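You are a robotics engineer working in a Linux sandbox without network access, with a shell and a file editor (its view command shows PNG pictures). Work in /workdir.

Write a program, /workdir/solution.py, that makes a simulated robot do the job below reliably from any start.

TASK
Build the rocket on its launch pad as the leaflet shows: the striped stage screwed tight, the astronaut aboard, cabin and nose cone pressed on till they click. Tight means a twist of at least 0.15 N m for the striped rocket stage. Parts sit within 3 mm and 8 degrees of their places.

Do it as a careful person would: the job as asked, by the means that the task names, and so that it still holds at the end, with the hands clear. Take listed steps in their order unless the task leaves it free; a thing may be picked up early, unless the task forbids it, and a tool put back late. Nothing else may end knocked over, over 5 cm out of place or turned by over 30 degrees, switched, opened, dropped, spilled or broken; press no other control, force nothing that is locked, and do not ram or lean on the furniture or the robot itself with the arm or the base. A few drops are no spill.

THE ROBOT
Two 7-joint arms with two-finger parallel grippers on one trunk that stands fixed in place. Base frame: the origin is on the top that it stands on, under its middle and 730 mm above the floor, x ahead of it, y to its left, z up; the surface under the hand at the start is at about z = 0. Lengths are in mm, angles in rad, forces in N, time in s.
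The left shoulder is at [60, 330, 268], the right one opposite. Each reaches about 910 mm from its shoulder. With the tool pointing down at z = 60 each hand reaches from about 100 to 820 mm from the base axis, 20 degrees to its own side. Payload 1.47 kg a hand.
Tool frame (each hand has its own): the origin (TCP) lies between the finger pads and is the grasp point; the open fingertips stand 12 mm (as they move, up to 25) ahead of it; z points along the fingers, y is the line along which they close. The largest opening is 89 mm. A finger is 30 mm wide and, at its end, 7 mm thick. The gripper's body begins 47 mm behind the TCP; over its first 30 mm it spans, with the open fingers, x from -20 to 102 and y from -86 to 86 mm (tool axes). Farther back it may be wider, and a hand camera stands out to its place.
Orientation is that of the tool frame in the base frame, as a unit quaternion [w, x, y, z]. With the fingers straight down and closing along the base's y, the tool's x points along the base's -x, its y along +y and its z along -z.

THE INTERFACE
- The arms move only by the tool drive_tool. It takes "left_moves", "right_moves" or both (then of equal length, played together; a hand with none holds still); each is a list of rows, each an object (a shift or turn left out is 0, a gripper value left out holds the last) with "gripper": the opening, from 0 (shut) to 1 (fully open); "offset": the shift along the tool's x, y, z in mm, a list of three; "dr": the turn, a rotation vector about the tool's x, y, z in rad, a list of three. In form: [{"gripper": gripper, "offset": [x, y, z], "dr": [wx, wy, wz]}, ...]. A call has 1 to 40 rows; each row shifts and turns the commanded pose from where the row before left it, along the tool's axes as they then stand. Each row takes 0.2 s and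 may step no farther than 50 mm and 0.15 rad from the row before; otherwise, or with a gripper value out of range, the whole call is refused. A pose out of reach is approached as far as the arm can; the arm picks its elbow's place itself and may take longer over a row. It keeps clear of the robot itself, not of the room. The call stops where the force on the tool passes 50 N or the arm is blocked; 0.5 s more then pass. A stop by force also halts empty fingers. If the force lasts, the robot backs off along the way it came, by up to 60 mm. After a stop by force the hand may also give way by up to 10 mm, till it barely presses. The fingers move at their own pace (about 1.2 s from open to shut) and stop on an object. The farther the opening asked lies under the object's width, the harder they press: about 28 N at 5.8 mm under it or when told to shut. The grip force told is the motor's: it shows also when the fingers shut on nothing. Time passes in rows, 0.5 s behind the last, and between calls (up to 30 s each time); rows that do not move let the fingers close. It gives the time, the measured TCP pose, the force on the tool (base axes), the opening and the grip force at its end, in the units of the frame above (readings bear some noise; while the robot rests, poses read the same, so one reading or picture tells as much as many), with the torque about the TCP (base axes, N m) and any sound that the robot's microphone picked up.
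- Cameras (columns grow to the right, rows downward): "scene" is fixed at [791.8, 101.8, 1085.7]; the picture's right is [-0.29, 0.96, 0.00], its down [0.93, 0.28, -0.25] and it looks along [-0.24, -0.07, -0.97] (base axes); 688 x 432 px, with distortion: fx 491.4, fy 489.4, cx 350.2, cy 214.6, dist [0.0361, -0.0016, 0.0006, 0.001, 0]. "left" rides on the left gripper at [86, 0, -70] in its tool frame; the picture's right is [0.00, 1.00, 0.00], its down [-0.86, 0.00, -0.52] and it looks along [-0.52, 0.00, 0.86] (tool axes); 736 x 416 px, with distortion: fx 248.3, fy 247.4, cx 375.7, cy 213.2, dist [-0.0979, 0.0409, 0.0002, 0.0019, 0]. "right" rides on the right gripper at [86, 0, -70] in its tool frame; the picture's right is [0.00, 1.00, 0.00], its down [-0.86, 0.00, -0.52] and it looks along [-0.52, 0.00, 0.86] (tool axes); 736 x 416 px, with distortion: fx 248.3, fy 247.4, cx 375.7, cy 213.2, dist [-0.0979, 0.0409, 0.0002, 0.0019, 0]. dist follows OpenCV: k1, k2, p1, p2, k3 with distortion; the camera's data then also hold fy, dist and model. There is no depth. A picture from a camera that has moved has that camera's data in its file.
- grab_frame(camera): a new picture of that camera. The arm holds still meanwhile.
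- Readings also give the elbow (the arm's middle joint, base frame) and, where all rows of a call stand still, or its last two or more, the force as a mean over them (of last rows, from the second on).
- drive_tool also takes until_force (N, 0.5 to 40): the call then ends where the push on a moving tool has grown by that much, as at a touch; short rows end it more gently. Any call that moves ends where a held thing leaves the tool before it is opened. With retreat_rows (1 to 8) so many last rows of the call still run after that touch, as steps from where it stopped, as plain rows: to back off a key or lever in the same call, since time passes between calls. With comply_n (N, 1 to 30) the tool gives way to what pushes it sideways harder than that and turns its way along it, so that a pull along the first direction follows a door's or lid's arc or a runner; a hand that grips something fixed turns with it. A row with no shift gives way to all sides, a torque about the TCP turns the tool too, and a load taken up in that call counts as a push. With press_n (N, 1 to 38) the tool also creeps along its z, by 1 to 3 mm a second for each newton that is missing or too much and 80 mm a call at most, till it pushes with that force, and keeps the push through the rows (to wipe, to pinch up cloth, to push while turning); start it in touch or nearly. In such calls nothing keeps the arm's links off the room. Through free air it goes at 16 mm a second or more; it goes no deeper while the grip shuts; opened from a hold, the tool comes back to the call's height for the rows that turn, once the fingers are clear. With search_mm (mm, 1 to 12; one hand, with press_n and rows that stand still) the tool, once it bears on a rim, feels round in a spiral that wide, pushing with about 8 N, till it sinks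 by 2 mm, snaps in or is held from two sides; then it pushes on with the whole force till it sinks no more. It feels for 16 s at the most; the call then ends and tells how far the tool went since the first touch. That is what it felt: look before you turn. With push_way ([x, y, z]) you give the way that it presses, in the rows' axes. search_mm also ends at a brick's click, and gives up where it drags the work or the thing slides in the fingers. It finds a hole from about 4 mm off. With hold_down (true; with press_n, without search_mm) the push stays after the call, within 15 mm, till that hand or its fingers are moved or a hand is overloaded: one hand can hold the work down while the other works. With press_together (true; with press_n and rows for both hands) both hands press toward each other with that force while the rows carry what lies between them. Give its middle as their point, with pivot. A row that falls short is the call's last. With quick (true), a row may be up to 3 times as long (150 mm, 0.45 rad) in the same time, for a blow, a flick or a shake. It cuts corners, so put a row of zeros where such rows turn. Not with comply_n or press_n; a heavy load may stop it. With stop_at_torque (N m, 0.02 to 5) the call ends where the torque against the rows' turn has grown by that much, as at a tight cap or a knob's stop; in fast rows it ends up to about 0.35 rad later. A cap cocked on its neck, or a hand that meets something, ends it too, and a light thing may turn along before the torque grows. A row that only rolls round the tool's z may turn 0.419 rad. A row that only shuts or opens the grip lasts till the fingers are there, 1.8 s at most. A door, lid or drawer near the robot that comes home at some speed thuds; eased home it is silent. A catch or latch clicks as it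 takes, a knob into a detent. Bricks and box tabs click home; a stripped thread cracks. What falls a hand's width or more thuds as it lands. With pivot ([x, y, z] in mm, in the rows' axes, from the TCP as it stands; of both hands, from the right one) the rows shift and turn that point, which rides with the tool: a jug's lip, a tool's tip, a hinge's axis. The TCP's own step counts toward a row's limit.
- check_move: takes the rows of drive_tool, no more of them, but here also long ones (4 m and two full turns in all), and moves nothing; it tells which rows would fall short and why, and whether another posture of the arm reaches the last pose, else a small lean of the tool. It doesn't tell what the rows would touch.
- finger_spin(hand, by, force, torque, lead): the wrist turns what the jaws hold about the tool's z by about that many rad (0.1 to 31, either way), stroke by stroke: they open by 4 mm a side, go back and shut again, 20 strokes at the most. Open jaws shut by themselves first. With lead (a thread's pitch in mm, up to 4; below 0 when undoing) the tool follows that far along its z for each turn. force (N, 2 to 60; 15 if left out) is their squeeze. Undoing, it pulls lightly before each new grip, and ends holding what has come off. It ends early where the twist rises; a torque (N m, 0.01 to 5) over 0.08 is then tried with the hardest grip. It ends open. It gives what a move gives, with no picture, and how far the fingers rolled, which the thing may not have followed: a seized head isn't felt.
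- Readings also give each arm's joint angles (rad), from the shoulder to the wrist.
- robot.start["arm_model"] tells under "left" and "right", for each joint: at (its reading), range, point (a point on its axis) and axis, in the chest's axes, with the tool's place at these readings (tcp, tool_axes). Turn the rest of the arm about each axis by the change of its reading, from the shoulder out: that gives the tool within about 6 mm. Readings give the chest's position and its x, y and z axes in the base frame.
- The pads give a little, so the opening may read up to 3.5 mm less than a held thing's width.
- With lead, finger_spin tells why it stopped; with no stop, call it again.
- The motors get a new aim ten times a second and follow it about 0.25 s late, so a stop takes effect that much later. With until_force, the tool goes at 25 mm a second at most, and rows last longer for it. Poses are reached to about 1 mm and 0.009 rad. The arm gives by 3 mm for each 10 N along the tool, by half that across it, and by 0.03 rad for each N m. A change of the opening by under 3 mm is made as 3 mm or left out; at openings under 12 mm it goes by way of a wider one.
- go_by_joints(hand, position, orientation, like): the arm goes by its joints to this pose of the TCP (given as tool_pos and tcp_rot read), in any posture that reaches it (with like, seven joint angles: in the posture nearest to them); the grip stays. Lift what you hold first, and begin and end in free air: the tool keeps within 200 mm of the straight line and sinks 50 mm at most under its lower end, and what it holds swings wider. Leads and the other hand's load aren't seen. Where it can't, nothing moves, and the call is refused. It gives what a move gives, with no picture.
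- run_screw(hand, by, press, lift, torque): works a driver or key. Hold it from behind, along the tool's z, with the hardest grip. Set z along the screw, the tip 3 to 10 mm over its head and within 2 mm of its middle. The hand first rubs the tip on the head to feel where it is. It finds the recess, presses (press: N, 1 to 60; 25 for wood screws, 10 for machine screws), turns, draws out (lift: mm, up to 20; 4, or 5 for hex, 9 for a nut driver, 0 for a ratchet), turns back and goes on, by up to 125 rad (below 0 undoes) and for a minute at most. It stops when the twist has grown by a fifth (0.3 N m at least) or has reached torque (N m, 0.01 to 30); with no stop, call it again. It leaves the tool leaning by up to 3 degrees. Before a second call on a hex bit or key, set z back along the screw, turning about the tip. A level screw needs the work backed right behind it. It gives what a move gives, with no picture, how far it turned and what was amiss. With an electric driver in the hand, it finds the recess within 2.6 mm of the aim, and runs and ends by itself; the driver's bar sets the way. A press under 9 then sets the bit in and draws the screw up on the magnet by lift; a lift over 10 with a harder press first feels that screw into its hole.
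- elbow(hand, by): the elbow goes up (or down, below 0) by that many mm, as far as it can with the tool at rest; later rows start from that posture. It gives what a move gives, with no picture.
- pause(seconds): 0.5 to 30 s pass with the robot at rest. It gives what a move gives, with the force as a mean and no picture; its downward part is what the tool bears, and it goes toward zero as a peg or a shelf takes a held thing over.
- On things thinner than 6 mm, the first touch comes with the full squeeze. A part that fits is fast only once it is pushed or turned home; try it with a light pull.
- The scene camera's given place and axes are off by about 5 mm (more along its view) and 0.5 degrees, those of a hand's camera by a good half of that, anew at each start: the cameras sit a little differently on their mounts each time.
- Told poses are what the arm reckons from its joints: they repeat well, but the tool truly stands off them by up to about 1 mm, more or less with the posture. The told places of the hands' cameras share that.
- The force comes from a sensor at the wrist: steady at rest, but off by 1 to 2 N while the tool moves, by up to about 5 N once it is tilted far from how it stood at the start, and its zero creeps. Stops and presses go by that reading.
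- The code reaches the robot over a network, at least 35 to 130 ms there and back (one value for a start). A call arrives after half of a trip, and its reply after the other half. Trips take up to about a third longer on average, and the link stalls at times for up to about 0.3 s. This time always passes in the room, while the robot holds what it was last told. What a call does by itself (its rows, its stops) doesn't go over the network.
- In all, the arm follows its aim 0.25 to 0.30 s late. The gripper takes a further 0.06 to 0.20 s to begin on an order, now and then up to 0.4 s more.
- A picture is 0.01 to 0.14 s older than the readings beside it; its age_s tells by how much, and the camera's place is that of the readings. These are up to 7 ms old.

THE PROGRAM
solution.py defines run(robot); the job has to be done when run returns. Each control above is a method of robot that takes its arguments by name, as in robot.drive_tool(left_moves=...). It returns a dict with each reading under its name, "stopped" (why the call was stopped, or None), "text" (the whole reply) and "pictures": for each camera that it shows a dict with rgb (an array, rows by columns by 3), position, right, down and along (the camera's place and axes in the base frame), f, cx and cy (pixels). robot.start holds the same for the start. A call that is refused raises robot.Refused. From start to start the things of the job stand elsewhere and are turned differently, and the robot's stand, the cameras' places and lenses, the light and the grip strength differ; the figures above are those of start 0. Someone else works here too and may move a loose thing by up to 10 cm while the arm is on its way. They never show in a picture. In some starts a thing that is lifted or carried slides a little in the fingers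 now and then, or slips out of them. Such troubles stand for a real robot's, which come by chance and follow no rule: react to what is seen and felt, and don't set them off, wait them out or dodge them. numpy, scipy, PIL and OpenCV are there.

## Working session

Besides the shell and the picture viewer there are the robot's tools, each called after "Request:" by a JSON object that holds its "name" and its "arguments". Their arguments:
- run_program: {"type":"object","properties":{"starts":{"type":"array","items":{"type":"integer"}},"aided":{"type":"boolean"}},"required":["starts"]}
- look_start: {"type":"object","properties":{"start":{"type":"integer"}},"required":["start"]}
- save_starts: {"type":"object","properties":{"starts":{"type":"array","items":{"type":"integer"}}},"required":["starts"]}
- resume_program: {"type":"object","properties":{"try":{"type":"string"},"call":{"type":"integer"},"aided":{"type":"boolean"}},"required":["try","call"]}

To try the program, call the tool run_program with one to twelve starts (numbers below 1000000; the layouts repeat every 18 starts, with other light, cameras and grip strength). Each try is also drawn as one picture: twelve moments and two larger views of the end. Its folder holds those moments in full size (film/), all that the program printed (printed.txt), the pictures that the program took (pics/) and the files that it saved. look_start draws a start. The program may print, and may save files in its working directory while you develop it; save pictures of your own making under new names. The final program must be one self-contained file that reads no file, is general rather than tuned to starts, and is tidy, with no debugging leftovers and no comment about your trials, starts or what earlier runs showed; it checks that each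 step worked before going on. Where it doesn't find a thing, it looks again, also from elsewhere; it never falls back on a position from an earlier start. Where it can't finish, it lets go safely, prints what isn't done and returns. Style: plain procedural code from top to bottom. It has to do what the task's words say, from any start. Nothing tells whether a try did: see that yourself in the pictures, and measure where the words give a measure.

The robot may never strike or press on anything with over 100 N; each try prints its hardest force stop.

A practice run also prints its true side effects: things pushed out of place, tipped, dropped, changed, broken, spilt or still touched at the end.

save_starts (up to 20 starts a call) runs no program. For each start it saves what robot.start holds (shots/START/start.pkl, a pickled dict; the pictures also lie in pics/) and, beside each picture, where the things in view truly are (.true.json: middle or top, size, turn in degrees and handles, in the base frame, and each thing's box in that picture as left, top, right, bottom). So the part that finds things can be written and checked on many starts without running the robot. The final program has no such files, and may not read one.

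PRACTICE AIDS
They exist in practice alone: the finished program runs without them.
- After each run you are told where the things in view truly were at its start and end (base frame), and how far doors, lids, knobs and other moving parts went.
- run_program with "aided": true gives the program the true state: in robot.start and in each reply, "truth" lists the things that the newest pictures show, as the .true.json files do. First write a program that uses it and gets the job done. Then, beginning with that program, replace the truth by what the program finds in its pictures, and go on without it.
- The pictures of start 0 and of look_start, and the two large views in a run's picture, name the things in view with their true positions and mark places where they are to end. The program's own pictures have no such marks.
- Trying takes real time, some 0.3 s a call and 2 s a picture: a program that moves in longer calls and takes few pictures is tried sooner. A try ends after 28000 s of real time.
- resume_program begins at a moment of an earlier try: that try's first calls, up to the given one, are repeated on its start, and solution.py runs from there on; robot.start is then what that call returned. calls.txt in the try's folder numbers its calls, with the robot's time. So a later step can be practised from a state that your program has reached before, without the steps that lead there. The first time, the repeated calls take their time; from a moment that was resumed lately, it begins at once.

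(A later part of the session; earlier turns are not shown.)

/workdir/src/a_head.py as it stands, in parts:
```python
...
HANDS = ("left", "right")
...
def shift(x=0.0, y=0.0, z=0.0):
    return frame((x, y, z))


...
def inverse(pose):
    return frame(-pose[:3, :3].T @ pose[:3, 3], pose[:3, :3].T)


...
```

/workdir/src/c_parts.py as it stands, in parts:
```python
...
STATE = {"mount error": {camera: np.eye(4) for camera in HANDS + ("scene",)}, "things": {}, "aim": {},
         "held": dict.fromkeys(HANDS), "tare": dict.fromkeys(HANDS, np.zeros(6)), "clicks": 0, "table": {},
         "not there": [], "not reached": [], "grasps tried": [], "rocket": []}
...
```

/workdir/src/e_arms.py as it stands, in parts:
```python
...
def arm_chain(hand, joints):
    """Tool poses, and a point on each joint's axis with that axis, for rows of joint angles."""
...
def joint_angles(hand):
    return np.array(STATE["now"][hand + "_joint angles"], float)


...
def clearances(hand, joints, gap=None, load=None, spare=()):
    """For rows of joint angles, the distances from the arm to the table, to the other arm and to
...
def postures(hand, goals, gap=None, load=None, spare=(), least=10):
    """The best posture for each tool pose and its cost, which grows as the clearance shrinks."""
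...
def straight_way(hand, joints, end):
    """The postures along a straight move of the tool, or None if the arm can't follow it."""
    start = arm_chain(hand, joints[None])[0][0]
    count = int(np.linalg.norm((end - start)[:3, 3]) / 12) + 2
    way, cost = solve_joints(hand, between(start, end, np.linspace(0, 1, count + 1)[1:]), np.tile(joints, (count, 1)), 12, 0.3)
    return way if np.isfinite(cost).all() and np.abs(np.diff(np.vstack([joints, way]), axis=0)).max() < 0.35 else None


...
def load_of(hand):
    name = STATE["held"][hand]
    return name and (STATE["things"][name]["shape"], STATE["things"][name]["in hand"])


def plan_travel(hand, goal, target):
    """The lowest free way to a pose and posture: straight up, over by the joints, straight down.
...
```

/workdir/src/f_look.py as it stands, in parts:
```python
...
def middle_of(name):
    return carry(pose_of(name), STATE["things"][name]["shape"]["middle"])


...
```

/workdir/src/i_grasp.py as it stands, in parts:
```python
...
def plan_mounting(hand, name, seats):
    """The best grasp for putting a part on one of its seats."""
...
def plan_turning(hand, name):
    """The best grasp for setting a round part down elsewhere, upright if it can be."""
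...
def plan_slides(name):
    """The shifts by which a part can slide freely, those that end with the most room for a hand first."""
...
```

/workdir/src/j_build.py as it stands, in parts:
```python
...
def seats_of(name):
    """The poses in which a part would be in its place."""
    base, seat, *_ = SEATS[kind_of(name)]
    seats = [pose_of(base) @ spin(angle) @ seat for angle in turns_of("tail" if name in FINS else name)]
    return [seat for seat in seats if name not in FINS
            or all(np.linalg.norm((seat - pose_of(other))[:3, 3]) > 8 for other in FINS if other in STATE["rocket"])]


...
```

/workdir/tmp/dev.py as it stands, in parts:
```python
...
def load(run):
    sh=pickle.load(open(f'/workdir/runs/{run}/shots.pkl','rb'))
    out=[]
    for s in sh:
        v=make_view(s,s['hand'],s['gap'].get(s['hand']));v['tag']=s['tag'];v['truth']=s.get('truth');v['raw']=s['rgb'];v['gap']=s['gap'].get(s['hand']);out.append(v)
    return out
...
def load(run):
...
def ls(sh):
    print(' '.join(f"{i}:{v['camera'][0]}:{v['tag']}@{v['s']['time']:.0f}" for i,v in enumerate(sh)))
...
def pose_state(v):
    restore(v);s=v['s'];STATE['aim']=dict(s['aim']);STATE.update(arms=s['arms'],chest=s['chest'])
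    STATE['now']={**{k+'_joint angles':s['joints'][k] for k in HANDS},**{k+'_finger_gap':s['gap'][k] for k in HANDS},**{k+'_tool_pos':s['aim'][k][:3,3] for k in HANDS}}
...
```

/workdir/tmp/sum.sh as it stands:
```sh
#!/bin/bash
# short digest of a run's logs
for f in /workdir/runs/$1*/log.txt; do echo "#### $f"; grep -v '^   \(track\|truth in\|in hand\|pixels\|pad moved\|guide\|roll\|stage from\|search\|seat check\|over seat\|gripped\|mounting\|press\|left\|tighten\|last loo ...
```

```bash
cd /workdir; bash tmp/sum.sh 040_start104 200 | head -150; cat tmp/f.sh
```

```text
#### /workdir/runs/040_start104/log.txt
   furniture fin board 7 0.45 at [633.6 245.1  17.8] tilt 0
   furniture hull board 7 0.39 at [ 220.1 -164.4    6.6] tilt 0
   furniture pad 7 0.34 at [385.5  79.6  52.9] tilt 0 | truth off [ 0.5 -0.4  0.9] tilt 0 dyaw 3.3
   furniture leaflet 7 0.37 at [228.4 255.7 133.2] tilt 0 | truth off [ 0.4 -0.3  0.2] tilt 0 dyaw 0.3
   furniture pad 10 0.56 at [384.6  79.8  53. ] tilt 0 | truth off [-0.4 -0.2  1. ] tilt 0 dyaw 0.7
   pad shares [0.64 0.69 0.67 0.61 0.61 0.46 0.48 0.48 0.43 0.46]
   leaflet at [228.4 255.7 133.2] tilt 0 | truth off [ 0.4 -0.3  0.2] tilt 0 dyaw 0.3
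   pad at [384.6  79.7  52.4] tilt 0 | truth off [-0.4 -0.3  0.4] tilt 0 dyaw 0.3 {'left': [-0.2, -0.2, -2.4, 6.1, -0.5, 2.5], 'right': [-1.5, 1.4, -0.0, 0.0, 3.4, -0.9], 'scene': [1.5, -0.6, 4.6, -9.
[0 t116 c46][1 t117 c47]
   planned right 4.965172119544549
[2 t155 c72]
   planned right inf
   planned left 0.6515497882630429
put_on tail: the left hand can't bring the tail to the rocket
no free place for the tail
   planned right inf
   planned left 0.872625261568896
put_on tail: the left hand can't bring the tail to the rocket
no free place for the tail
   planned left 1.1660475558809076
put_on tail: the left hand can't bring the tail to the rocket
no free place for the tail
   planned right inf
   planned left 1.9509047725728403
[3 t378 c158]
   planned left 84.10797592519869
   planned right inf
   planned left 41.92219713351546
[4 t426 c188]
   planned left 39.795419543287444
   planned right inf
   planned left 34.093121871128
[5 t479 c221]
   planned left 4.395093379522352
[6 t519 c248]
   planned left 5.212126107937125
[7 t562 c274]
   planned right inf
   planned left inf
   planned right inf
   planned left inf
   planned right inf
   planned left inf
   planned right inf
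   planned left inf
   planned right inf
   planned left inf
   planned right inf
   planned left inf
   planned right inf
   planned left inf
   planned right inf
   planned left inf
   planned right inf
   planned left inf
   planned right inf
   planned left inf
put_on ring: the ring did not come to stand
   planned right inf
   planned left inf
   planned right inf
   planned left inf
   planned right inf
   planned left inf
   planned right inf
   planned left inf
   planned right inf
   planned left inf
   planned right inf
   planned left inf
   planned right inf
   planned left inf
   planned right inf
   planned left inf
   planned right inf
   planned left inf
   planned right inf
   planned left inf
put_on ring: the ring did not come to stand
   planned left inf
   planned right inf
   planned right inf
   planned left 10.322968650383803
   set down lean 0.0 tool 12.0 [ 276.32 -225.63   42.41]
   planned left inf
   planned right 6.9795449200501665
[8 t1062 c471]
   planned right 1.0330104161692635
[9 t1096 c497][10 t1257 c597]
   planned left inf
   planned right inf
   planned left 114.18022151153313
   planned right 5.813446238893148
   set down lean 0.0 tool 11.0 [ 263.99 -126.37   57.65]
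   planned right 1.4327595121592467
[11 t1349 c651]
   . 1367.0 drive_tool left  [383.4, 81.7, 180.4] F [-0.7, -1.2, 17.1] gap 0.0 heard: snap
[12 t1372 c666]
   planned left inf
   planned right inf
   planned left inf
   planned right 7.542868538654688
   set down lean 0.0 tool 34.0 [ 258.09 -116.16   60.55]
   planned right 2.388546058389922
[13 t1469 c727]
   planned left 133.78063985460295
   planned right inf
   planned left 86.70296736357176
   set down lean 25.0 tool 44.0 [626.83 327.9   79.93]
   planned left 78.31311827325234
   planned right inf
   planned left 59.3106966014156
   planned left 7.997486120636604
TRUTH moved toy rocket leaflet [228. 256. 133.] [246. 243. 133.] at 1613.6 step nose
   set down lean 0.0 tool 11.0 [ 320.06 -185.35   73.31]
   planned right 3.7086043465325162
[14 t1662 c806]
   . 1683.8 drive_tool left  [380.7, 78.7, 265.8] F [-1.8, 0.5, 30.0] gap 0.0 heard: snap
Not done: nothing
real 2874 cpu 545 MB 422 pictures 153 sim 1692.5
f () 
{ 
    grep -v 'in hand evidence\|pixels\|   track\|pad moved\|guide' runs/$1/log.txt | sed -n "/== $2 /,/== $3 /p" | cut -c1-230;
    echo
}
```

```bash
cd /workdir; cat src/e_arms.py
```

```text
# ---------------------------------------------------------------------------------------- arms

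JOINT_STIFFNESS = np.array([1.5, 1.5, 1.0, 1.0, 1.0, 0.8, 0.8]) * 1e6
TOOL_GIVE = np.array([0.12, 0.12, 0.25])
SHOULDER = 63

# Balls that cover the links: the joint that each rides on, two shifts (along which joint's axis, how far) and the radius.
ARM_BALLS = np.array([(6, 6, 0, 5, 0, 52), (6, 6, -45, 5, 0, 50), (6, 6, -88, 5, 0, 50), (5, 6, 35, 5, 0, 50), (5, 4, 0, 5, 0, 62),
                      (5, 4, 0, 5, -62, 50), (5, 4, -70, 5, -66, 50), (5, 4, -140, 5, -45, 50), (5, 4, -90, 5, 0, 62),
                      (5, 4, -175, 5, 0, 70), (5, 4, -260, 5, 0, 78), (3, 3, -45, 4, 15, 70), (3, 3, 45, 4, 15, 70),
                      (1, 2, 117, 1, 0, 80), (1, 2, 205, 1, 0, 80), (1, 2, 293, 1, 0, 80)])
SHOULDER_BALLS = np.array([(1, 2, up, 1, inward, SHOULDER) for up, inward in ((0, 62), (45, 64), (90, 58), (135, 35))])


class Trouble(Exception):
    """A step that did not work."""


def arm_chain(hand, joints):
    """Tool poses, and a point on each joint's axis with that axis, for rows of joint angles."""
    model = STATE["arms"][hand]
    rotation, origin = np.tile(np.eye(3), (len(joints), 1, 1)), np.tile(STATE["chest"], (len(joints), 1))
    points, axes = [], []
    for point, axis, angle in zip(np.array(model["point"]), unit(model["axis"]), (joints - model["at"]).T):
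        points.append(rotation @ point + origin)
        axes.append(rotation @ axis)
        cross = np.cross(np.eye(3), axis)
        rotation = rotation @ (np.eye(3) + np.sin(angle)[:, None, None] * cross + (1 - np.cos(angle))[:, None, None] * (cross @ cross))
        origin = points[-1] - rotation @ point
    tools = np.tile(np.eye(4), (len(joints), 1, 1))
    tools[:, :3, :3], tools[:, :3, 3] = rotation @ np.array(model["tool_axes"]).T, rotation @ model["tcp"] + origin
    return tools, np.stack(points, 1), np.stack(axes, 1)


def solve_joints(hand, goals, joints, rounds=30, margin=1.0):
    """Joint angles for tool poses, from first guesses whose third joint stays. Also gives how
    awkward each posture is: infinite if it misses its goal or lies at a limit or a singularity."""
    joints, free = joints.copy(), [0, 1, 3, 4, 5, 6]
    for _ in range(rounds):
        tools, points, axes = arm_chain(hand, joints)
        miss = np.hstack([(goals - tools)[:, :3, 3] / 300, turn_vector(goals[:, :3, :3] @ tools[:, :3, :3].transpose(0, 2, 1))])
        slopes = np.concatenate([np.cross(axes, tools[:, None, :3, 3] - points) / 300, axes], 2)[:, free]
        step = np.linalg.solve(slopes @ slopes.transpose(0, 2, 1) + 2e-3 * np.eye(6), slopes @ miss[..., None])[..., 0]
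        joints[:, free] += step * np.minimum(1, 0.5 / (np.abs(step).max(1, keepdims=True) + 1e-9))
    joints[:, ::2] = wrap(joints[:, ::2])
    low, high = np.array(STATE["arms"][hand]["range"]).T
    room = np.minimum(joints - low, high - joints).min(1)
    agility = np.linalg.svd(slopes, compute_uv=False)[:, -1]
    cost = (0.6 * np.abs(joints[:, 2]) + 0.25 * np.abs(joints[:, 4]) + 0.1 * joints[:, 6] ** 2 + 4 * np.maximum(0.6 - room, 0)
            + 12 * np.maximum(0.25 - agility, 0) + np.maximum(450 - points[:, 3, 2], 0) / 150)
    easy = (room > 0.16 * margin) & (agility > 0.04 + 0.04 * margin) & (joints[:, 3] > 0.5 * margin)
    return joints, np.where(easy & (np.abs(miss).max(1) < 2e-3), cost, np.inf)


def other_hand(hand):
    return HANDS[hand == "left"]


def shoulder_of(hand):
    return STATE["chest"] + STATE["arms"][hand]["point"][0]


def joint_angles(hand):
    return np.array(STATE["now"][hand + "_joint angles"], float)


def roll_sense(hand):
    """Whether the last joint counts with the tool's z (1) or against it (-1)."""
    model = STATE["arms"][hand]
    return np.sign(np.dot(model["axis"][6], model["tool_axes"][2]))


def finger_gap(hand):
    return STATE["now"][hand + "_finger_gap"]


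def link_balls(points, axes, table):
    """Centres and radii of the balls of a table, for rows of joint places. The left arm mirrors the right."""
    joint, along, across = table[:, [0, 1, 3]].T.astype(int)
    return points[:, joint] + (table[:, 2:3] * axes[:, along] + table[:, 4:5] * axes[:, across]) * axes[:, :1, 2:], table[:, 5]


def arm_balls(hand, joints, gap, load=None):
    """Centres and radii of balls that cover the hand, a load, the forearm and, last, the upper arm, for rows of joint angles."""
    tools, points, axes = arm_chain(hand, joints)
    balls = hand_balls(gap)
    if load:
        spots = carry(load[1], load[0]["spots"])
        balls = np.vstack([balls, np.c_[spots, np.ones(len(spots))][::len(spots) // 40 + 1]])
    centres, radii = link_balls(points, axes, ARM_BALLS)
    return np.hstack([balls[:, :3] @ tools[:, :3, :3].transpose(0, 2, 1) + tools[:, None, :3, 3], centres]), np.r_[balls[:, 3], radii]


def shoulder_balls(hand, joints):
    return link_balls(*arm_chain(hand, joints)[1:], SHOULDER_BALLS)[0]


def clearances(hand, joints, gap=None, load=None, spare=()):
    """For rows of joint angles, the distances from the arm to the table, to the other arm and to
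    each thing that is not spared."""
    centres, radii = arm_balls(hand, joints, finger_gap(hand) if gap is None else gap, load)
    other = other_hand(hand)
    theirs, sizes = arm_balls(other, joint_angles(other)[None], finger_gap(other))
    theirs = list(zip(theirs[0, sizes > 10], sizes[sizes > 10]))
    theirs += [(centre, SHOULDER) for centre in shoulder_balls(other, joint_angles(other)[None])[0]]
    apart = [(np.linalg.norm(centres - centre, axis=-1) - radii - size - 15).min(1) for centre, size in theirs]
    for side, height in itertools.product(HANDS, (-90, -40, 10)):
        distances = np.linalg.norm(centres - shoulder_of(side) - height * Z, axis=-1) - radii - SHOULDER - 10
        apart.append(distances[:, :-3 if side == hand else None].min(1))
    result = [(centres[..., 2] - radii * np.where(radii > 50, 1.4, 1)).min(1), np.min(apart, 0)]
    for name, thing in STATE["things"].items():
        if name not in spare and name not in STATE["held"].values():
            local = carry(inverse(thing["pose"]), centres)
            near = np.linalg.norm(local - thing["shape"]["middle"], axis=-1) < thing["shape"]["radius"] + radii + 60
            distance = np.full(near.shape, 200.0)
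            distance[near] = -depth(thing["shape"], local[near])
            result.append((distance - radii).min(1))
    return np.array(result).T


def clearance(hand, joints, gap=None, load=None, spare=()):
    return clearances(hand, joints, gap, load, spare).min()


def misgivings(hand, joints):
    """The added cost of postures that are like one that was not reached, or that bring the shoulder's
    bulge near the leaflet, there or on the way. Till the leaflet is found, the bulge is kept from the front."""
    cost = np.zeros(len(joints))
    for side, posture in STATE["not reached"]:
        cost += 30 * (side == hand) * np.exp(-((joints - posture)[:, :6] ** 2).sum(1) / 0.15)
    if "leaflet" not in STATE["things"]:
        return cost + 10 * np.maximum(0.1 - joints[:, 0], 0)
    for share, weight in ((0.2, 0.4), (0.4, 0.4), (0.6, 0.4), (0.8, 0.4), (1, 1)):
        centres = shoulder_balls(hand, share * joints + (1 - share) * joint_angles(hand))
        room = -depth(SHAPES["leaflet"], carry(inverse(pose_of("leaflet")), centres)).max(1) - SHOULDER
        cost += weight * (np.maximum(10 - room, 0) / 4) ** 2
    return cost


def postures(hand, goals, gap=None, load=None, spare=(), least=10):
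    """The best posture for each tool pose and its cost, which grows as the clearance shrinks."""
    goals = np.array(goals)
    model = STATE["arms"][hand]
    wrists = goals[:, :3, 3] - 220 * goals[:, :3, 2] - shoulder_of(hand)
    bearing = np.arctan2(wrists[:, 1], wrists[:, 0]) * model["axis"][0][2]
    best, costs = np.zeros((len(goals), 7)), np.full(len(goals), np.inf)
    for elbow, roll, bend in ((0, 0, 1.2), (0, 0, -0.8), (0, 1.4, 1.1), (0, -1.4, 1.1), (0.7, 0.5, 1.2), (-0.7, -0.5, 1.2),
                              (0.7, -1, 1), (-0.7, 1, 1), (-1.2, 0.6, 1.2), (1.2, -0.6, 1.2)):
        open_ = np.flatnonzero(costs > 1.0)
        if len(open_) == 0:
            break
        seeds = np.tile([0, 0.3, elbow, 1.9, roll, bend, 0.0], (len(open_), 1))
        seeds[:, 0] = bearing[open_] - elbow
        twist = arm_chain(hand, seeds)[0][:, :3, :3].transpose(0, 2, 1) @ goals[open_, :3, :3]
        seeds[:, 6] = np.arctan2(twist[:, 1, 0] - twist[:, 0, 1], twist[:, 0, 0] + twist[:, 1, 1]) * roll_sense(hand)
        joints, cost = solve_joints(hand, goals[open_], seeds)
        good = cost < costs[open_]
        if good.any():
            room = clearances(hand, joints[good], gap, load, spare)
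            tightness = np.where(room < least, np.inf, (np.maximum(least + 12 - room, 0) / 8) ** 2).sum(1)
            cost[good] += tightness + misgivings(hand, joints[good])
        better = cost < costs[open_]
        best[open_[better]], costs[open_[better]] = joints[better], cost[better]
    return best, costs


def between(start, end, shares):
    """Poses on the straight way from one pose to another."""
    twist = turn_vector(end[:3, :3] @ start[:3, :3].T)
    return np.array([frame(start[:3, 3] + s * (end - start)[:3, 3], turn(s * twist) @ start[:3, :3]) for s in shares])


def straight_way(hand, joints, end):
    """The postures along a straight move of the tool, or None if the arm can't follow it."""
    start = arm_chain(hand, joints[None])[0][0]
    count = int(np.linalg.norm((end - start)[:3, 3]) / 12) + 2
    way, cost = solve_joints(hand, between(start, end, np.linspace(0, 1, count + 1)[1:]), np.tile(joints, (count, 1)), 12, 0.3)
    return way if np.isfinite(cost).all() and np.abs(np.diff(np.vstack([joints, way]), axis=0)).max() < 0.35 else None


def act(control, **arguments):
    STATE["now"] = getattr(STATE["robot"], control)(**arguments)
    STATE["clicks"] += "snap" in STATE["now"]["text"]
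    for hand, name in STATE["held"].items():
        if name:
            thing = STATE["things"][name]
            if hand + "_moves" in arguments or arguments.get("hand") == hand:
                thing["pose"] = told_pose(hand) @ thing["in hand"]
            if "left the tool" in STATE["now"]["text"] or finger_gap(hand) < 0.4 * thing["width"]:
                STATE["held"][hand], STATE["aim"][hand], thing["fallen"] = None, told_pose(hand), True
                raise Trouble(f"the {name} slipped out of the {hand} hand")
    return STATE["now"]


def told_pose(hand):
    w, x, y, z = STATE["now"][hand + "_tcp_rot"]
    return frame(STATE["now"][hand + "_tool_pos"], Rotation.from_quat([x, y, z, w]).as_matrix())


def drive(hand, goal, pace=40.0, twist=0.12, **options):
    """Moves the tool straight to a pose, by pace mm and twist rad a row at most. Gives the reply."""
    start = STATE["aim"][hand]
    length, angle = np.linalg.norm((goal - start)[:3, 3]), np.linalg.norm(turn_vector(goal[:3, :3].T @ start[:3, :3]))
    count = int(max(length / pace, angle / twist)) + 1
    way = between(start, goal, np.linspace(0, 1, count + 1))
    steps = [inverse(a) @ b for a, b in zip(way, way[1:])]
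    rows = [{"offset": step[:3, 3].tolist(), "dr": turn_vector(step[:3, :3]).tolist()} for step in steps]
    for first in range(0, count, 40):
        reply = act("drive_tool", **{hand + "_moves": rows[first:first + 40]}, **options)
        if reply["stopped"]:
            break
    told = told_pose(hand)
    line = unit((goal - start)[:3, 3])
    if reply["stopped"] and "on the row's line" in reply["stopped"]:
        share = line @ (told - start)[:3, 3] / (length + 1e-9)
        STATE["aim"][hand] = between(start, goal, [share])[0]
    elif reply["stopped"] or "press_n" in options:
        STATE["aim"][hand] = told
    else:
        STATE["aim"][hand] = goal
    return reply


def felt(hand):
    """The force and the torque on the tool, beyond what it bore when it last hung free."""
    return np.r_[STATE["now"][hand + "_wrist_force"], STATE["now"][hand + "_wrist_torque"]] - STATE["tare"][hand]


def tare(hand):
    STATE["tare"][hand] = STATE["tare"][hand] + felt(hand)


def bear_down(hand, force, rounds=3):
    """Shifts the commanded pose till the tool pushes straight down with a force. The arm's joints
    give under it, which would otherwise push the work sideways."""
    for _ in range(rounds):
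        excess = felt(hand)[:3] - force * Z
        if np.linalg.norm(excess) < 1.5:
            break
        (tool,), (points,), (axes,) = arm_chain(hand, joint_angles(hand)[None])
        levers = np.cross(axes, tool[:3, 3] - points)
        give = levers.T @ (levers / JOINT_STIFFNESS[:, None]) + tool[:3, :3] * TOOL_GIVE @ tool[:3, :3].T
        drive(hand, shift(*give @ excess) @ STATE["aim"][hand], 2)


def set_gap(hand, gap):
    """Opens or shuts the fingers. Gives the opening that they come to."""
    act("drive_tool", **{hand + "_moves": [{"gripper": float(np.clip(gap / FULL_GAP, 0, 1))}]})
    return finger_gap(hand)


def load_of(hand):
    name = STATE["held"][hand]
    return name and (STATE["things"][name]["shape"], STATE["things"][name]["in hand"])


def plan_travel(hand, goal, target):
    """The lowest free way to a pose and posture: straight up, over by the joints, straight down.
    Gives the poses and postures between the legs."""
    start, joints, load = STATE["aim"][hand], joint_angles(hand), load_of(hand)
    ends = [clearance(hand, q[None], load=load) for q in (joints, target)]
    for margin in (22, 8):
        for height in (0, *range(int(min(start[2, 3], goal[2, 3])) + 25, 480, 25)):
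            over = [shift(z=max(height - pose[2, 3], 0)) @ pose for pose in (start, goal)]
            legs = [straight_way(hand, q, top) if top[2, 3] > pose[2, 3] else q[None]
                    for q, pose, top in zip((joints, target), (start, goal), over)]
            if any(leg is None or clearance(hand, leg, load=load) < min(end, margin) - 2 for leg, end in zip(legs, ends)):
                continue
            across = np.linspace(legs[0][-1], legs[1][-1], int(np.abs(legs[0][-1] - legs[1][-1]).max() / 0.04) + 3)
            if clearance(hand, across, load=load) >= margin:
                return over, legs[1][-1]
    return None


def swing_over(hand, pose, posture):
    """Goes by the joints to a pose and posture, in shorter hops if the whole way is refused. Tells whether it got there."""
    for hops in (1, 3, 8):
        way = np.linspace(joint_angles(hand), posture, hops + 1)[1:]
        try:
            for joints, stop in zip(way, [*arm_chain(hand, way)[0][:-1], pose]):
                x, y, z, w = Rotation.from_matrix(stop[:3, :3]).as_quat().tolist()
                reply = act("go_by_joints", hand=hand, position=stop[:3, 3].tolist(), orientation=[w, x, y, z], like=joints.tolist())
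                STATE["aim"][hand] = told_pose(hand) if reply["stopped"] else stop
                if reply["stopped"]:
                    return False
            return True
        except STATE["robot"].Refused:
            continue
    return False


def travel(hand, goal, target):
    """Takes the hand to a pose and posture through free air. Where it can't go on, it turns back. Tells whether it got there."""
    plan = plan_travel(hand, goal, target)
    if plan is None:
        return False
    (first, second), posture = plan
    if first[2, 3] > STATE["aim"][hand][2, 3]:
        drive(hand, first)
    origin = STATE["aim"][hand], joint_angles(hand)
    if not swing_over(hand, second, posture):
        swing_over(hand, *origin)
    elif second[2, 3] > goal[2, 3] and drive(hand, goal)["stopped"]:
        drive(hand, second)
    elif np.linalg.norm((told_pose(hand) - goal)[:3, 3]) < 4:
        return True
    print('not reached', hand, goal[:3, 3].round(), target)  # DEV
    STATE["not reached"].append((hand, target))
    return False


def pointing_down(position, yaw, pitch=0.0):
    """A tool pose whose camera looks along the heading yaw; pitch raises the camera's side."""
    return shift(*position) @ spin(yaw) @ spin(np.pi + pitch, Y)


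def looking_at(point, distance, yaw, pitch=0.0):
    """The tool pose from which the hand's camera has a point in the middle of its picture."""
    return pointing_down(point, yaw, pitch) @ shift(*-carry(CAMERA_MOUNT, distance * Z))


def snap(camera):
    return make_view(STATE["robot"].grab_frame(camera=camera)["pictures"][camera], camera)


def begin(robot):
    STATE.update(robot=robot, now=robot.start, arms=robot.start["arm_model"], chest=np.array(robot.start["chest position"], float))
    for hand in HANDS:
        STATE["aim"][hand] = told_pose(hand)
```

View /workdir/runs/040_start104/film.png

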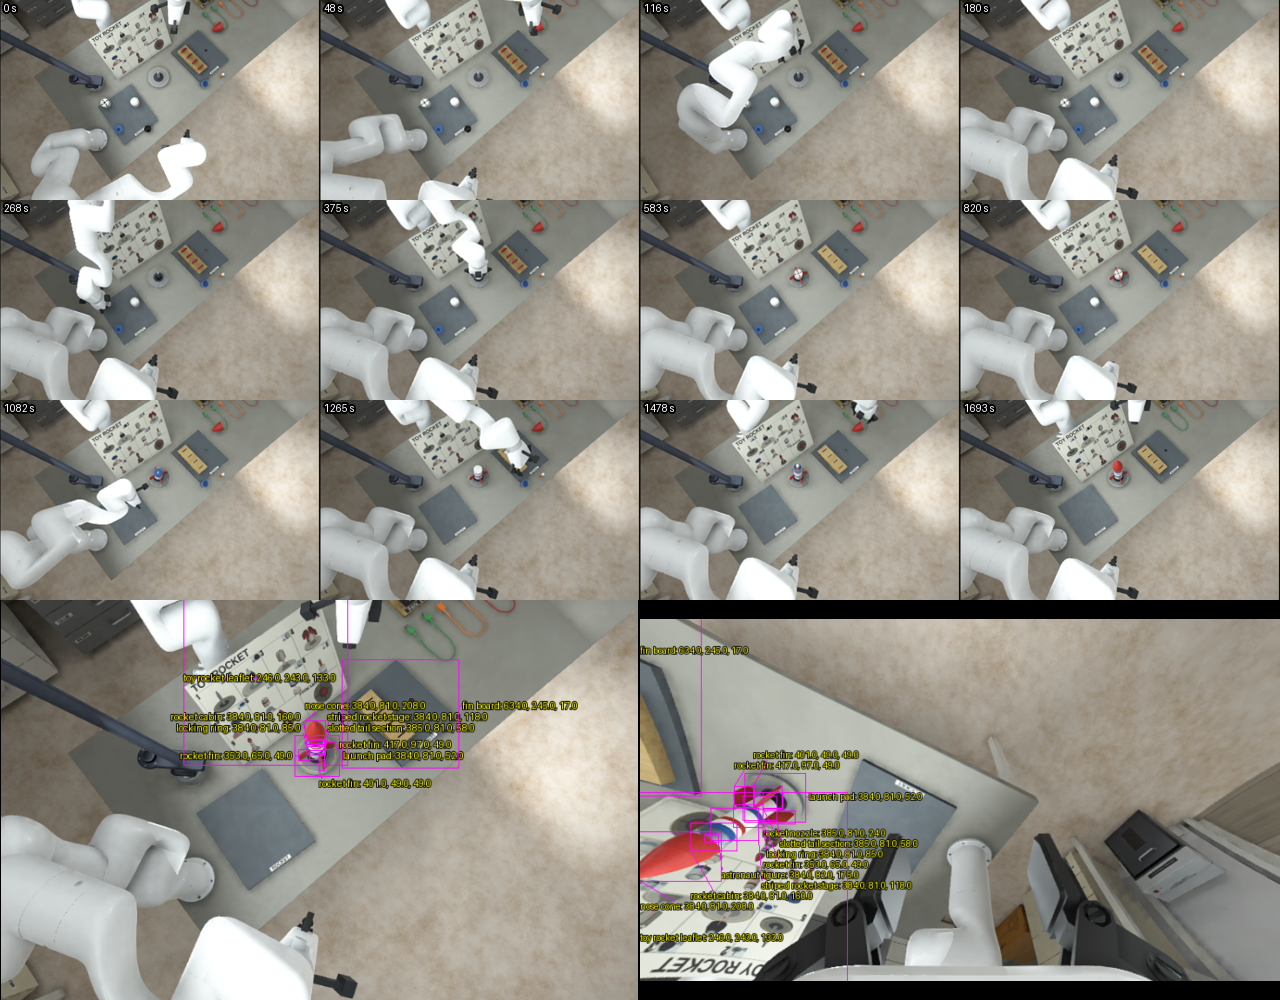

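```bash
cd /workdir; source tmp/f.sh; f 040_start104 2 3 | head -60; f 040_start104 7 8 | grep -v 'planned' | head -70; export OMP_NUM_THREADS=1; python3 - <<'E'
exec(open('/workdir/tmp/dev.py').read())
sh=load('040_start104');ls(sh[20:105])
E
```

```text
== 2 put_on tail time 155.4 call 72 real 444 shots 25
   search stage 2 130 none
   search tail 2 130 0.46 at [  90.3 -117.1   34.6] tilt 0 | truth off [ 0.3 -0.1  0.6] tilt 0 dyaw 0.6
   seat check [-45.32 351.12 -24.  ] deg [-0.06  0.03 18.24]
   planned right inf
   planned left 0.6515497882630429
   last look, share 0.52 [ 0.33 -0.01  0.76] deg [ 0.01  0.   -0.82]
   gripped tail 48.1 27.5
   truth in hand tail [-0.4 -0.4  1.6] dtilt -0.3
   in hand [-0.81 -0.02  0.26] deg [-0.05 -0.   -0.22]
put_on tail: the left hand can't bring the tail to the rocket
no free place for the tail
   search stage 2 130 none
   search tail 2 130 0.51 at [  90.8 -116.4   34.7] tilt 0 | truth off [-0.2 -0.4  0.7] tilt 0 dyaw 0.5
   seat check [-44.9  350.35 -23.89] deg [-0.06  0.03 18.51]
   planned right inf
   planned left 0.872625261568896
   last look, share 0.55 [ 0.08 -0.33  0.36] deg [ 0.01 -0.   -0.76]
   gripped tail 47.6 27.1
   truth in hand tail [-0.7 -0.5  0.9] dtilt -0.2
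   in hand [-1.31  0.02 -0.02] deg [0.18 0.16 0.02]
put_on tail: the left hand can't bring the tail to the rocket
no free place for the tail
   search stage 2 130 none
   search tail 2 130 0.65 at [  92.  -116.1   34. ] tilt 0 | truth off [ 0.  -0.1 -0. ] tilt 0 dyaw -0.1
   seat check [-45.12 349.06 -24.58] deg [-0.05  0.04 17.51]
   planned left 1.1660475558809076
   last look, share 0.58 [0.17 0.29 1.16] deg [-0.01  0.    0.07]
   gripped tail 48.1 26.6
   truth in hand tail [-0.5  0.3  1. ] dtilt -0.3
   in hand [-0.69 -0.05  0.18] deg [-0.06  0.03 -0.07]
put_on tail: the left hand can't bring the tail to the rocket
no free place for the tail
   search stage 2 130 none
   search tail 2 130 0.51 at [  91.4 -116.2   35.1] tilt 0 | truth off [ 0.4 -0.2  1.1] tilt 0 dyaw 0.4
   seat check [-45.06 349.85 -23.43] deg [-0.06  0.04 18.21]
   planned right inf
   planned left 1.9509047725728403
   last look, share 0.60 [-0.01  0.14 -0.27] deg [-0.   -0.01 -0.48]
   gripped tail 47.6 27.1
   truth in hand tail [0.1 0.4 0.3] dtilt -0.2
   in hand [-0.39 -0.07 -0.2 ] deg [-0.02  0.16 -0.22]
   truth in hand tail [1.9 0.1 0.4] dtilt 0.0
   in hand [ 0.08  0.01 -0.1 ] deg [-0.01  0.12 -0.03]
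   left 0.2 [ 0.16 -0.7 ] [-0.5  -0.3   0.9   0.01 -0.02 -0.01]
   over seat [0.7 0.7] [-0.15 -0.15]
   seat check [-0.   -0.   -0.15] deg [ 0. -0.  0.]
== 3 put_on fin 1 time 378.1 call 158 real 795 shots 43

== 7 put_on ring time 562.6 call 274 real 1057 shots 67
   search cabin 2 130 none
   search ring 2 130 0.61 at [ 183.5 -262.7   17.8] tilt 1 | truth off [0.5 0.3 0.8] tilt 0 dyaw -0.0
   seat check [-331.92 -218.72  -68.29] deg [-0.15 -0.07 -9.71]
   search cabin 2 130 none
   search ring 2 130 0.60 at [ 183.5 -262.8   17.6] tilt 1 | truth off [ 0.5 -0.8  0.6] tilt 0 dyaw 0.0
   seat check [-332.   -218.74  -68.55] deg [-0.15 -0.07 -8.99]
   search cabin 2 130 none
   search ring 2 130 0.62 at [ 183.3 -262.3   17.2] tilt 0 | truth off [-0.7 -0.3  0.2] tilt 0 dyaw -0.0
   search cabin 2 130 none
   search ring 2 130 0.61 at [ 183.3 -261.7   17.5] tilt 1 | truth off [-0.7  0.3  0.5] tilt 0 dyaw -0.0
   seat check [-223.13 -328.11  -68.67] deg [-0.11 -0.11 -1.87]
   search cabin 2 130 none
   search ring 2 130 0.60 at [ 184.1 -262.6   17.6] tilt 1 | truth off [ 0.1 -0.6  0.6] tilt 0 dyaw 0.0
   seat check [-222.37 -329.08  -68.49] deg [-0.12 -0.12 -3.72]
   search cabin 2 130 none
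   search ring 2 130 0.61 at [ 183.9 -262.4   17.6] tilt 1 | truth off [-0.1 -0.4  0.6] tilt 0 dyaw 0.0
   seat check [-222.57 -328.85  -68.49] deg [-0.12 -0.12 -2.89]
put_on ring: the ring did not come to stand
   search cabin 2 130 none
   search ring 2 130 0.59 at [ 184.2 -262.5   17.9] tilt 1 | truth off [ 0.2 -0.5  0.9] tilt 0 dyaw 0.0
   seat check [-222.37 -328.93  -68.25] deg [-0.12 -0.12 -2.94]
   search cabin 2 130 none
   search ring 2 130 0.58 at [ 184.1 -262.5   17.7] tilt 1 | truth off [ 0.1 -0.5  0.7] tilt 0 dyaw -0.0
   seat check [-331.35 -218.75  -68.42] deg [-0.16 -0.05  5.64]
   search cabin 2 130 none
   search ring 2 130 0.62 at [ 184.1 -262.3   17.8] tilt 1 | truth off [ 0.1 -0.3  0.8] tilt 0 dyaw 0.0
   seat check [-331.28 -218.53  -68.27] deg [-0.15 -0.07 -7.12]
   search cabin 2 130 none
   search ring 2 130 0.59 at [ 183.9 -262.6   17.5] tilt 1 | truth off [-0.1 -0.6  0.5] tilt 0 dyaw 0.0
   seat check [-222.57 -329.06  -68.65] deg [-0.12 -0.12 -2.87]
   search cabin 2 130 none
   search ring 2 130 0.61 at [ 183.8 -262.7   17.6] tilt 1 | truth off [-0.2 -0.7  0.6] tilt 0 dyaw 0.0
   seat check [-222.71 -329.11  -68.56] deg [-0.11 -0.12 -7.76]
put_on ring: the ring did not come to stand
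   search cabin 2 130 none
   search ring 2 130 0.68 at [ 183.4 -261.5   18.5] tilt 1 | truth off [-0.6  0.5  1.5] tilt 0 dyaw 0.0
   seat check [ -80.6  -388.43  -67.65] deg [-0.07 -0.15 10.53]
   last look, share 0.59 [-0.02 -0.09  0.09] deg [ 0.   -0.01 -0.  ]
   gripped ring 50.8 27.9
   truth in hand ring [-1.   0.4  1.1] dtilt -0.1
   in hand [-0.79 -0.07  0.11] deg [-0.01  0.14  0.69]
   truth in hand ring [-0.5  0.2  1.6] dtilt 0.0
   in hand [-0.1  -0.04  0.12] deg [-0.01  0.14  0.35]
   set down lean 0.0 tool 12.0 [ 276.32 -225.63   42.41]
   search cabin 2 130 0.23 at [ 274.5 -230.7   37.9] tilt 17 | truth off [-396.5 -286.7   11.9] tilt 19 dyaw 0.0
   search ring 2 130 0.71 at [ 276.4 -225.7   18.3] tilt 1 | truth off [-0.6  0.3  1.3] tilt 0 dyaw -0.0
   seat check [  -4.22 -324.26  -67.77] deg [-0.07 -0.15  2.85]
   last look, share 0.53 [ 0.09 -0.04  0.02] deg [0. 0. 0.]
   gripped ring 51.3 26.6
   truth in hand ring [-0.4  0.2  0.7] dtilt -0.1
   in hand [-0.59  0.03  0.04] deg [-0.01  0.02  0.05]
   truth in hand ring [ 0.3 -0.   0.1] dtilt 0.0
   in hand [-0.25 -0.04  0.06] deg [-0.01  0.01 -0.01]
   left -0.4 [0.05 0.24] [-0.4  -0.4   2.5  -0.01  0.08  0.  ]
   over seat [0.6 0.6] [-0.76 -0.76]
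   seat check [ 0.   -0.   -0.76] deg [-0.  0. -0.]
== 8 put_on stage time 1062.6 call 471 real 1824 shots 100

0:r:locate:nozzle@124 1:r:pick_up:nozzle@129 2:r:look_in_hand:nozzle@135 3:r:look_in_hand:nozzle@140 4:r:put_on:nozzle@154 5:r:locate:tail@162 6:r:locate:tail@167 7:l:pick_up:tail@189 8:l:look_in_hand:tail@195 9:r:locate:tail@225 10:r:locate:tail@229 11:l:pick_up:tail@242 12:l:look_in_hand:tail@250 13:l:locate:tail@276 14:l:locate:tail@278 15:l:pick_up:tail@290 16:l:look_in_hand:tail@297 17:r:locate:tail@327 18:r:locate:tail@331 19:l:pick_up:tail@346 20:l:look_in_hand:tail@352 21:l:look_in_hand:tail@363 22:l:put_on:tail@377 23:l:locate:fin 1@384 24:l:locate:fin 1@387 25:l:pick_up:fin 1@401 26:l:look_in_hand:fin 1@406 27:l:look_in_hand:fin 1@412 28:l:put_on:fin 1@425 29:l:locate:fin 2@432 30:l:locate:fin 2@436 31:l:pick_up:fin 2@447 32:l:look_in_hand:fin 2@453 33:l:look_in_hand:fin 2@461 34:l:put_on:fin 2@478 35:l:locate:fin 3@485 36:l:locate:fin 3@488 37:l:pick_up:fin 3@496 38:l:look_in_hand:fin 3@502 39:l:look_in_hand:fin 3@506 40:l:put_on:fin 3@518 41:l:locate:fin 4@526 42:l:locate:fin 4@528 43:l:pick_up:fin 4@535 44:l:look_in_hand:fin 4@541 45:l:look_in_hand:fin 4@550 46:l:put_on:fin 4@561 47:r:locate:ring@573 48:r:locate:ring@577 49:r:locate:ring@605 50:r:locate:ring@610 51:r:locate:ring@644 52:r:locate:ring@647 53:r:locate:ring@653 54:r:locate:ring@658 55:r:locate:ring@692 56:r:locate:ring@697 57:r:locate:ring@728 58:r:locate:ring@733 59:r:locate:ring@767 60:r:locate:ring@772 61:r:locate:ring@803 62:r:locate:ring@807 63:r:locate:ring@838 64:r:locate:ring@842 65:r:locate:ring@874 66:r:locate:ring@879 67:r:locate:ring@909 68:r:locate:ring@913 69:l:locate:ring@952 70:l:locate:ring@958 71:l:pick_up:ring@978 72:l:look_in_hand:ring@984 73:l:look_in_hand:ring@994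 74:l:locate:ring@1011 75:l:locate:ring@1016 76:r:pick_up:ring@1039 77:r:look_in_hand:ring@1045 78:r:look_in_hand:ring@1050 79:r:put_on:ring@1061 80:r:locate:stage@1067 81:r:locate:stage@1070 82:r:pick_up:stage@1075 83:r:look_in_hand:stage@1082 84:r:look_in_hand:stage@1086
```

```bash
cd /workdir; sed -n '274,305p' runs/040_start104/calls.txt | cut -c1-260; sed -n '84,100p' runs/040_start104/calls.txt | cut -c1-200
```

```text
274 562.6 s pause
275 564.4 s drive_tool
276 565.2 s drive_tool
277 568.8 s go_by_joints
278 573.3 s go_by_joints
279 573.3 s grab_frame
280 577.4 s go_by_joints
281 577.4 s grab_frame
282 582.8 s go_by_joints
283 587.9 s drive_tool
284 590.8 s go_by_joints
285 593.9 s drive_tool
286 594.6 s drive_tool
287 595.4 s drive_tool
288 596.6 s drive_tool
289 598.0 s drive_tool
290 598.8 s drive_tool
291 600.8 s drive_tool
292 605.4 s go_by_joints
293 605.4 s grab_frame
294 609.6 s go_by_joints
295 609.7 s grab_frame
296 616.2 s go_by_joints
297 622.6 s drive_tool
298 626.2 s go_by_joints
299 629.3 s drive_tool
300 630.1 s drive_tool
301 638.1 s drive_tool
302 639.6 s drive_tool
303 640.4 s drive_tool
304 642.6 s drive_tool
305 644.3 s go_by_joints
84 191.9 s drive_tool
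85 193.8 s drive_tool
86 195.0 s drive_tool
87 195.0 s grab_frame
88 201.3 s drive_tool
89 208.3 s drive_tool
90 213.6 s drive_tool
91 214.8 s drive_tool
92 216.2 s drive_tool
93 217.5 s drive_tool
94 218.3 s drive_tool
95 221.6 s go_by_joints
96 225.4 s go_by_joints
97 225.4 s grab_frame
98 229.2 s go_by_joints
99 229.2 s grab_frame
100 236.8 s go_by_joints
```

```bash
cd /workdir; export OMP_NUM_THREADS=1; cat > tmp/t96.py <<'E'
exec(open('/workdir/tmp/dev.py').read())
sh=load('040_start104')
for i in (28,32,36,40):
    v=sh[i];pose_state(v);hand='left';name='tail';thing=STATE['things'][name]
    print(i,v['tag'],'joints',joint_angles('left'),joint_angles('right'),STATE['aim']['right'][:3,3])
    names=['table','arms']+[n for n in STATE['things'] if n!='tail']
    c=clearances(hand,joint_angles(hand)[None],load=load_of(hand))[0];print('  now',{n:round(x) for n,x in zip(names,c) if x<40})
    goals=[shift(z=68+14) @ seat @ inverse(thing["in hand"]) for seat in seats_of(name)]
    T,C=postures(hand,goals,load=load_of(hand),least=3);print('  costs',C)
    start=STATE['aim'][hand]
    for h in range(100,480,50):
        leg=straight_way(hand,joint_angles(hand),shift(z=max(h-start[2,3],1))@start)
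        print('   up',h,None if leg is None else {n:round(x) for n,x in zip(names,clearances(hand,leg,load=load_of(hand)).min(0)) if x<40})
    for g,t,c in zip(goals,T,C):
        if np.isfinite(c): print('  ',t,plan_travel(hand,g,t) is not None)
for i in (68,70,90,91):
    v=sh[i];print(i,v['tag'],v['s']['joints'],{h:v['s']['aim'][h][:3,3] for h in HANDS})
E
python3 tmp/t96.py
```

```text
28 look_in_hand:tail joints [ 0.82  0.18  0.68  2.31 -0.18  0.7   0.39] [-0.28 -0.4  -0.01  2.   -0.    1.54  0.02] [ 400.3 -429.9  380.4]
  now {'arms': 21, 'stand': 11, 'hull board': 36}
  costs [0.99 0.41 0.37 0.83]
   up 100 {'arms': 14, 'stand': 11}
   up 150 {'arms': -16, 'stand': -1}
   up 200 {'arms': -24, 'stand': -4}
   up 250 {'arms': -24, 'stand': -7}
   up 300 {'arms': -24, 'stand': -7}
   up 350 {'arms': -24, 'stand': -7}
   up 400 {'arms': -24, 'stand': -7}
   up 450 {'arms': -24, 'stand': -7}
   [ 0.66 -0.11  0.    2.37  0.    0.88 -2.47] False
   [ 0.66 -0.11  0.    2.37  0.    0.88 -0.9 ] False
   [ 0.66 -0.11  0.    2.37  0.    0.88  0.67] False
   [ 0.66 -0.11  0.    2.37  0.    0.88  2.25] False
32 look_in_hand:tail joints [ 0.8   0.18  0.71  2.31 -0.18  0.71 -1.32] [-0.28 -0.4  -0.01  2.   -0.    1.55  0.02] [ 400.1 -429.6  380.7]
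  now {'arms': 23, 'stand': 14, 'hull board': 35, 'leaflet': 40}
  costs [0.77 1.65 0.44 0.36]
   up 100 {'arms': 21, 'stand': 11, 'hull board': 40}
   up 150 {'arms': 16, 'stand': 2}
   up 200 {'arms': 2, 'stand': -4}
   up 250 {'arms': 0, 'stand': -7}
   up 300 {'arms': 0, 'stand': -7}
   up 350 {'arms': 0, 'stand': -7}
   up 400 {'arms': 0, 'stand': -7}
   up 450 {'arms': 0, 'stand': -7}
   [ 0.66 -0.11  0.    2.37  0.    0.88  2.1 ] False
   [ 0.66 -0.11  0.    2.37  0.    0.88 -2.61] False
   [ 0.66 -0.11  0.    2.37  0.    0.88 -1.04] False
   [ 0.66 -0.11  0.    2.37  0.    0.88  0.53] False
36 look_in_hand:tail joints [ 0.82  0.18  0.68  2.3  -0.18  0.71  1.89] [-0.28 -0.4  -0.01  2.   -0.    1.55  0.02] [ 400.1 -429.6  380.7]
  now {'arms': 23, 'stand': 14, 'hull board': 34, 'leaflet': 40}
  costs [0.42 0.37 0.8  1.3 ]
   up 100 {'arms': 21, 'stand': 11, 'hull board': 40}
   up 150 {'arms': 16, 'stand': 2}
   up 200 {'arms': 4, 'stand': -4}
   up 250 {'arms': 3, 'stand': -7}
   up 300 {'arms': 3, 'stand': -7}
   up 350 {'arms': 3, 'stand': -7}
   up 400 {'arms': 3, 'stand': -7}
   up 450 {'arms': 3, 'stand': -7}
   [ 0.66 -0.11  0.    2.37  0.    0.88 -0.97] False
   [ 0.66 -0.11  0.    2.37  0.    0.88  0.61] False
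   [ 0.66 -0.11  0.    2.37  0.    0.88  2.18] False
   [ 0.66 -0.11  0.    2.37  0.    0.88 -2.54] False
40 look_in_hand:tail joints [ 0.81  0.18  0.7   2.31 -0.18  0.7  -2.62] [-0.27 -0.4  -0.01  2.   -0.01  1.54  0.02] [ 399.9 -429.9  380.2]
  now {'arms': 24, 'stand': 12, 'hull board': 34, 'leaflet': 40}
  costs [0.39 0.89 0.88 0.39]
   up 100 {'arms': 24, 'stand': 9, 'hull board': 40}
   up 150 {'arms': 21, 'stand': 2}
   up 200 {'arms': 20, 'stand': -4}
   up 250 {'arms': 20, 'stand': -7}
   up 300 {'arms': 20, 'stand': -7}
   up 350 {'arms': 20, 'stand': -7}
   up 400 {'arms': 20, 'stand': -7}
   up 450 {'arms': 20, 'stand': -7}
   [ 0.66 -0.11  0.    2.37  0.    0.88  0.8 ] False
   [ 0.66 -0.11  0.    2.37  0.    0.88  2.37] True
   [ 0.66 -0.11  0.    2.37  0.    0.88 -2.34] False
   [ 0.66 -0.11  0.    2.37  0.    0.88 -0.77] False
68 locate:ring {'left': array([ 0.68, -0.57, -0.67,  1.98, -0.35,  1.62,  0.37]), 'right': array([ 0.5 , -0.72,  0.02,  2.89,  0.01,  1.17, -0.02])} {'left': array([400.4, 430.1, 380.2]), 'right': array([ 232.2, -232.9,  135.4])}
70 locate:ring {'left': array([ 0.68, -0.57, -0.67,  1.98, -0.35,  1.62,  0.37]), 'right': array([ 0.5 , -0.7 ,  0.02,  2.88,  0.  ,  1.17, -0.02])} {'left': array([400.2, 429.9, 380.1]), 'right': array([ 235.3, -233.1,  136. ])}
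90 locate:ring {'left': array([ 1.32,  0.45, -0.02,  1.87,  0.24,  0.69,  2.17]), 'right': array([-0.27, -0.42, -0.01,  2.19, -0.01,  1.38,  0.02])} {'left': array([ 197.5, -241.6,   98.5]), 'right': array([ 400.5, -430.3,  320. ])}
91 pick_up:ring {'left': array([ 1.31,  0.52, -0.01,  1.81,  0.25,  0.7 ,  2.07]), 'right': array([-0.27, -0.42, -0.01,  2.19, -0.01,  1.38,  0.02])} {'left': array([ 190.5, -252.3,   81.6]), 'right': array([ 400.5, -430.3,  320. ])}
```

```bash
cd /workdir; export OMP_NUM_THREADS=1; cat > tmp/t97.py <<'E'
exec(open('/workdir/tmp/dev.py').read())
sh=load('040_start104');name='ring'
v=sh[69];pose_state(v);print(middle_of(name))
pose_state(sh[68]);park_r=sh[28]['s']['joints']['right'];park_l=sh[68]['s']['joints']['left']
_pt=plan_travel
def plan_travel(hand,goal,target):
    r=_pt(hand,goal,target);print('      travel',hand,goal[:3,3],target,r is not None);return r
def setj(h,q):
    STATE['now'][h+'_joint angles']=q;STATE['aim'][h]=arm_chain(h,np.array(q)[None])[0][0]
setj('right',park_r)
seats=seats_of(name)
for h in HANDS:
    t0=time.time();print(h,'mount',plan_mounting(h,name,seats)[0],time.time()-t0)
    t0=time.time();print(h,'turn',plan_turning(h,name)[0],time.time()-t0)
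print(plan_slides(name)[:5])
E
python3 tmp/t97.py
```

```text
[ 185.15 -262.09   17.81]
left mount inf 0.6568484306335449
left turn inf 2.034801483154297
right mount inf 0.403641939163208
right turn inf 1.6109552383422852
[array([ 95.46, -95.46,   0.  ]), array([69.29, 28.7 ,  0.  ]), array([75.,  0.,  0.]), array([ 69.29, -28.7 ,   0.  ]), array([-51.66, 124.72,   0.  ])]
```

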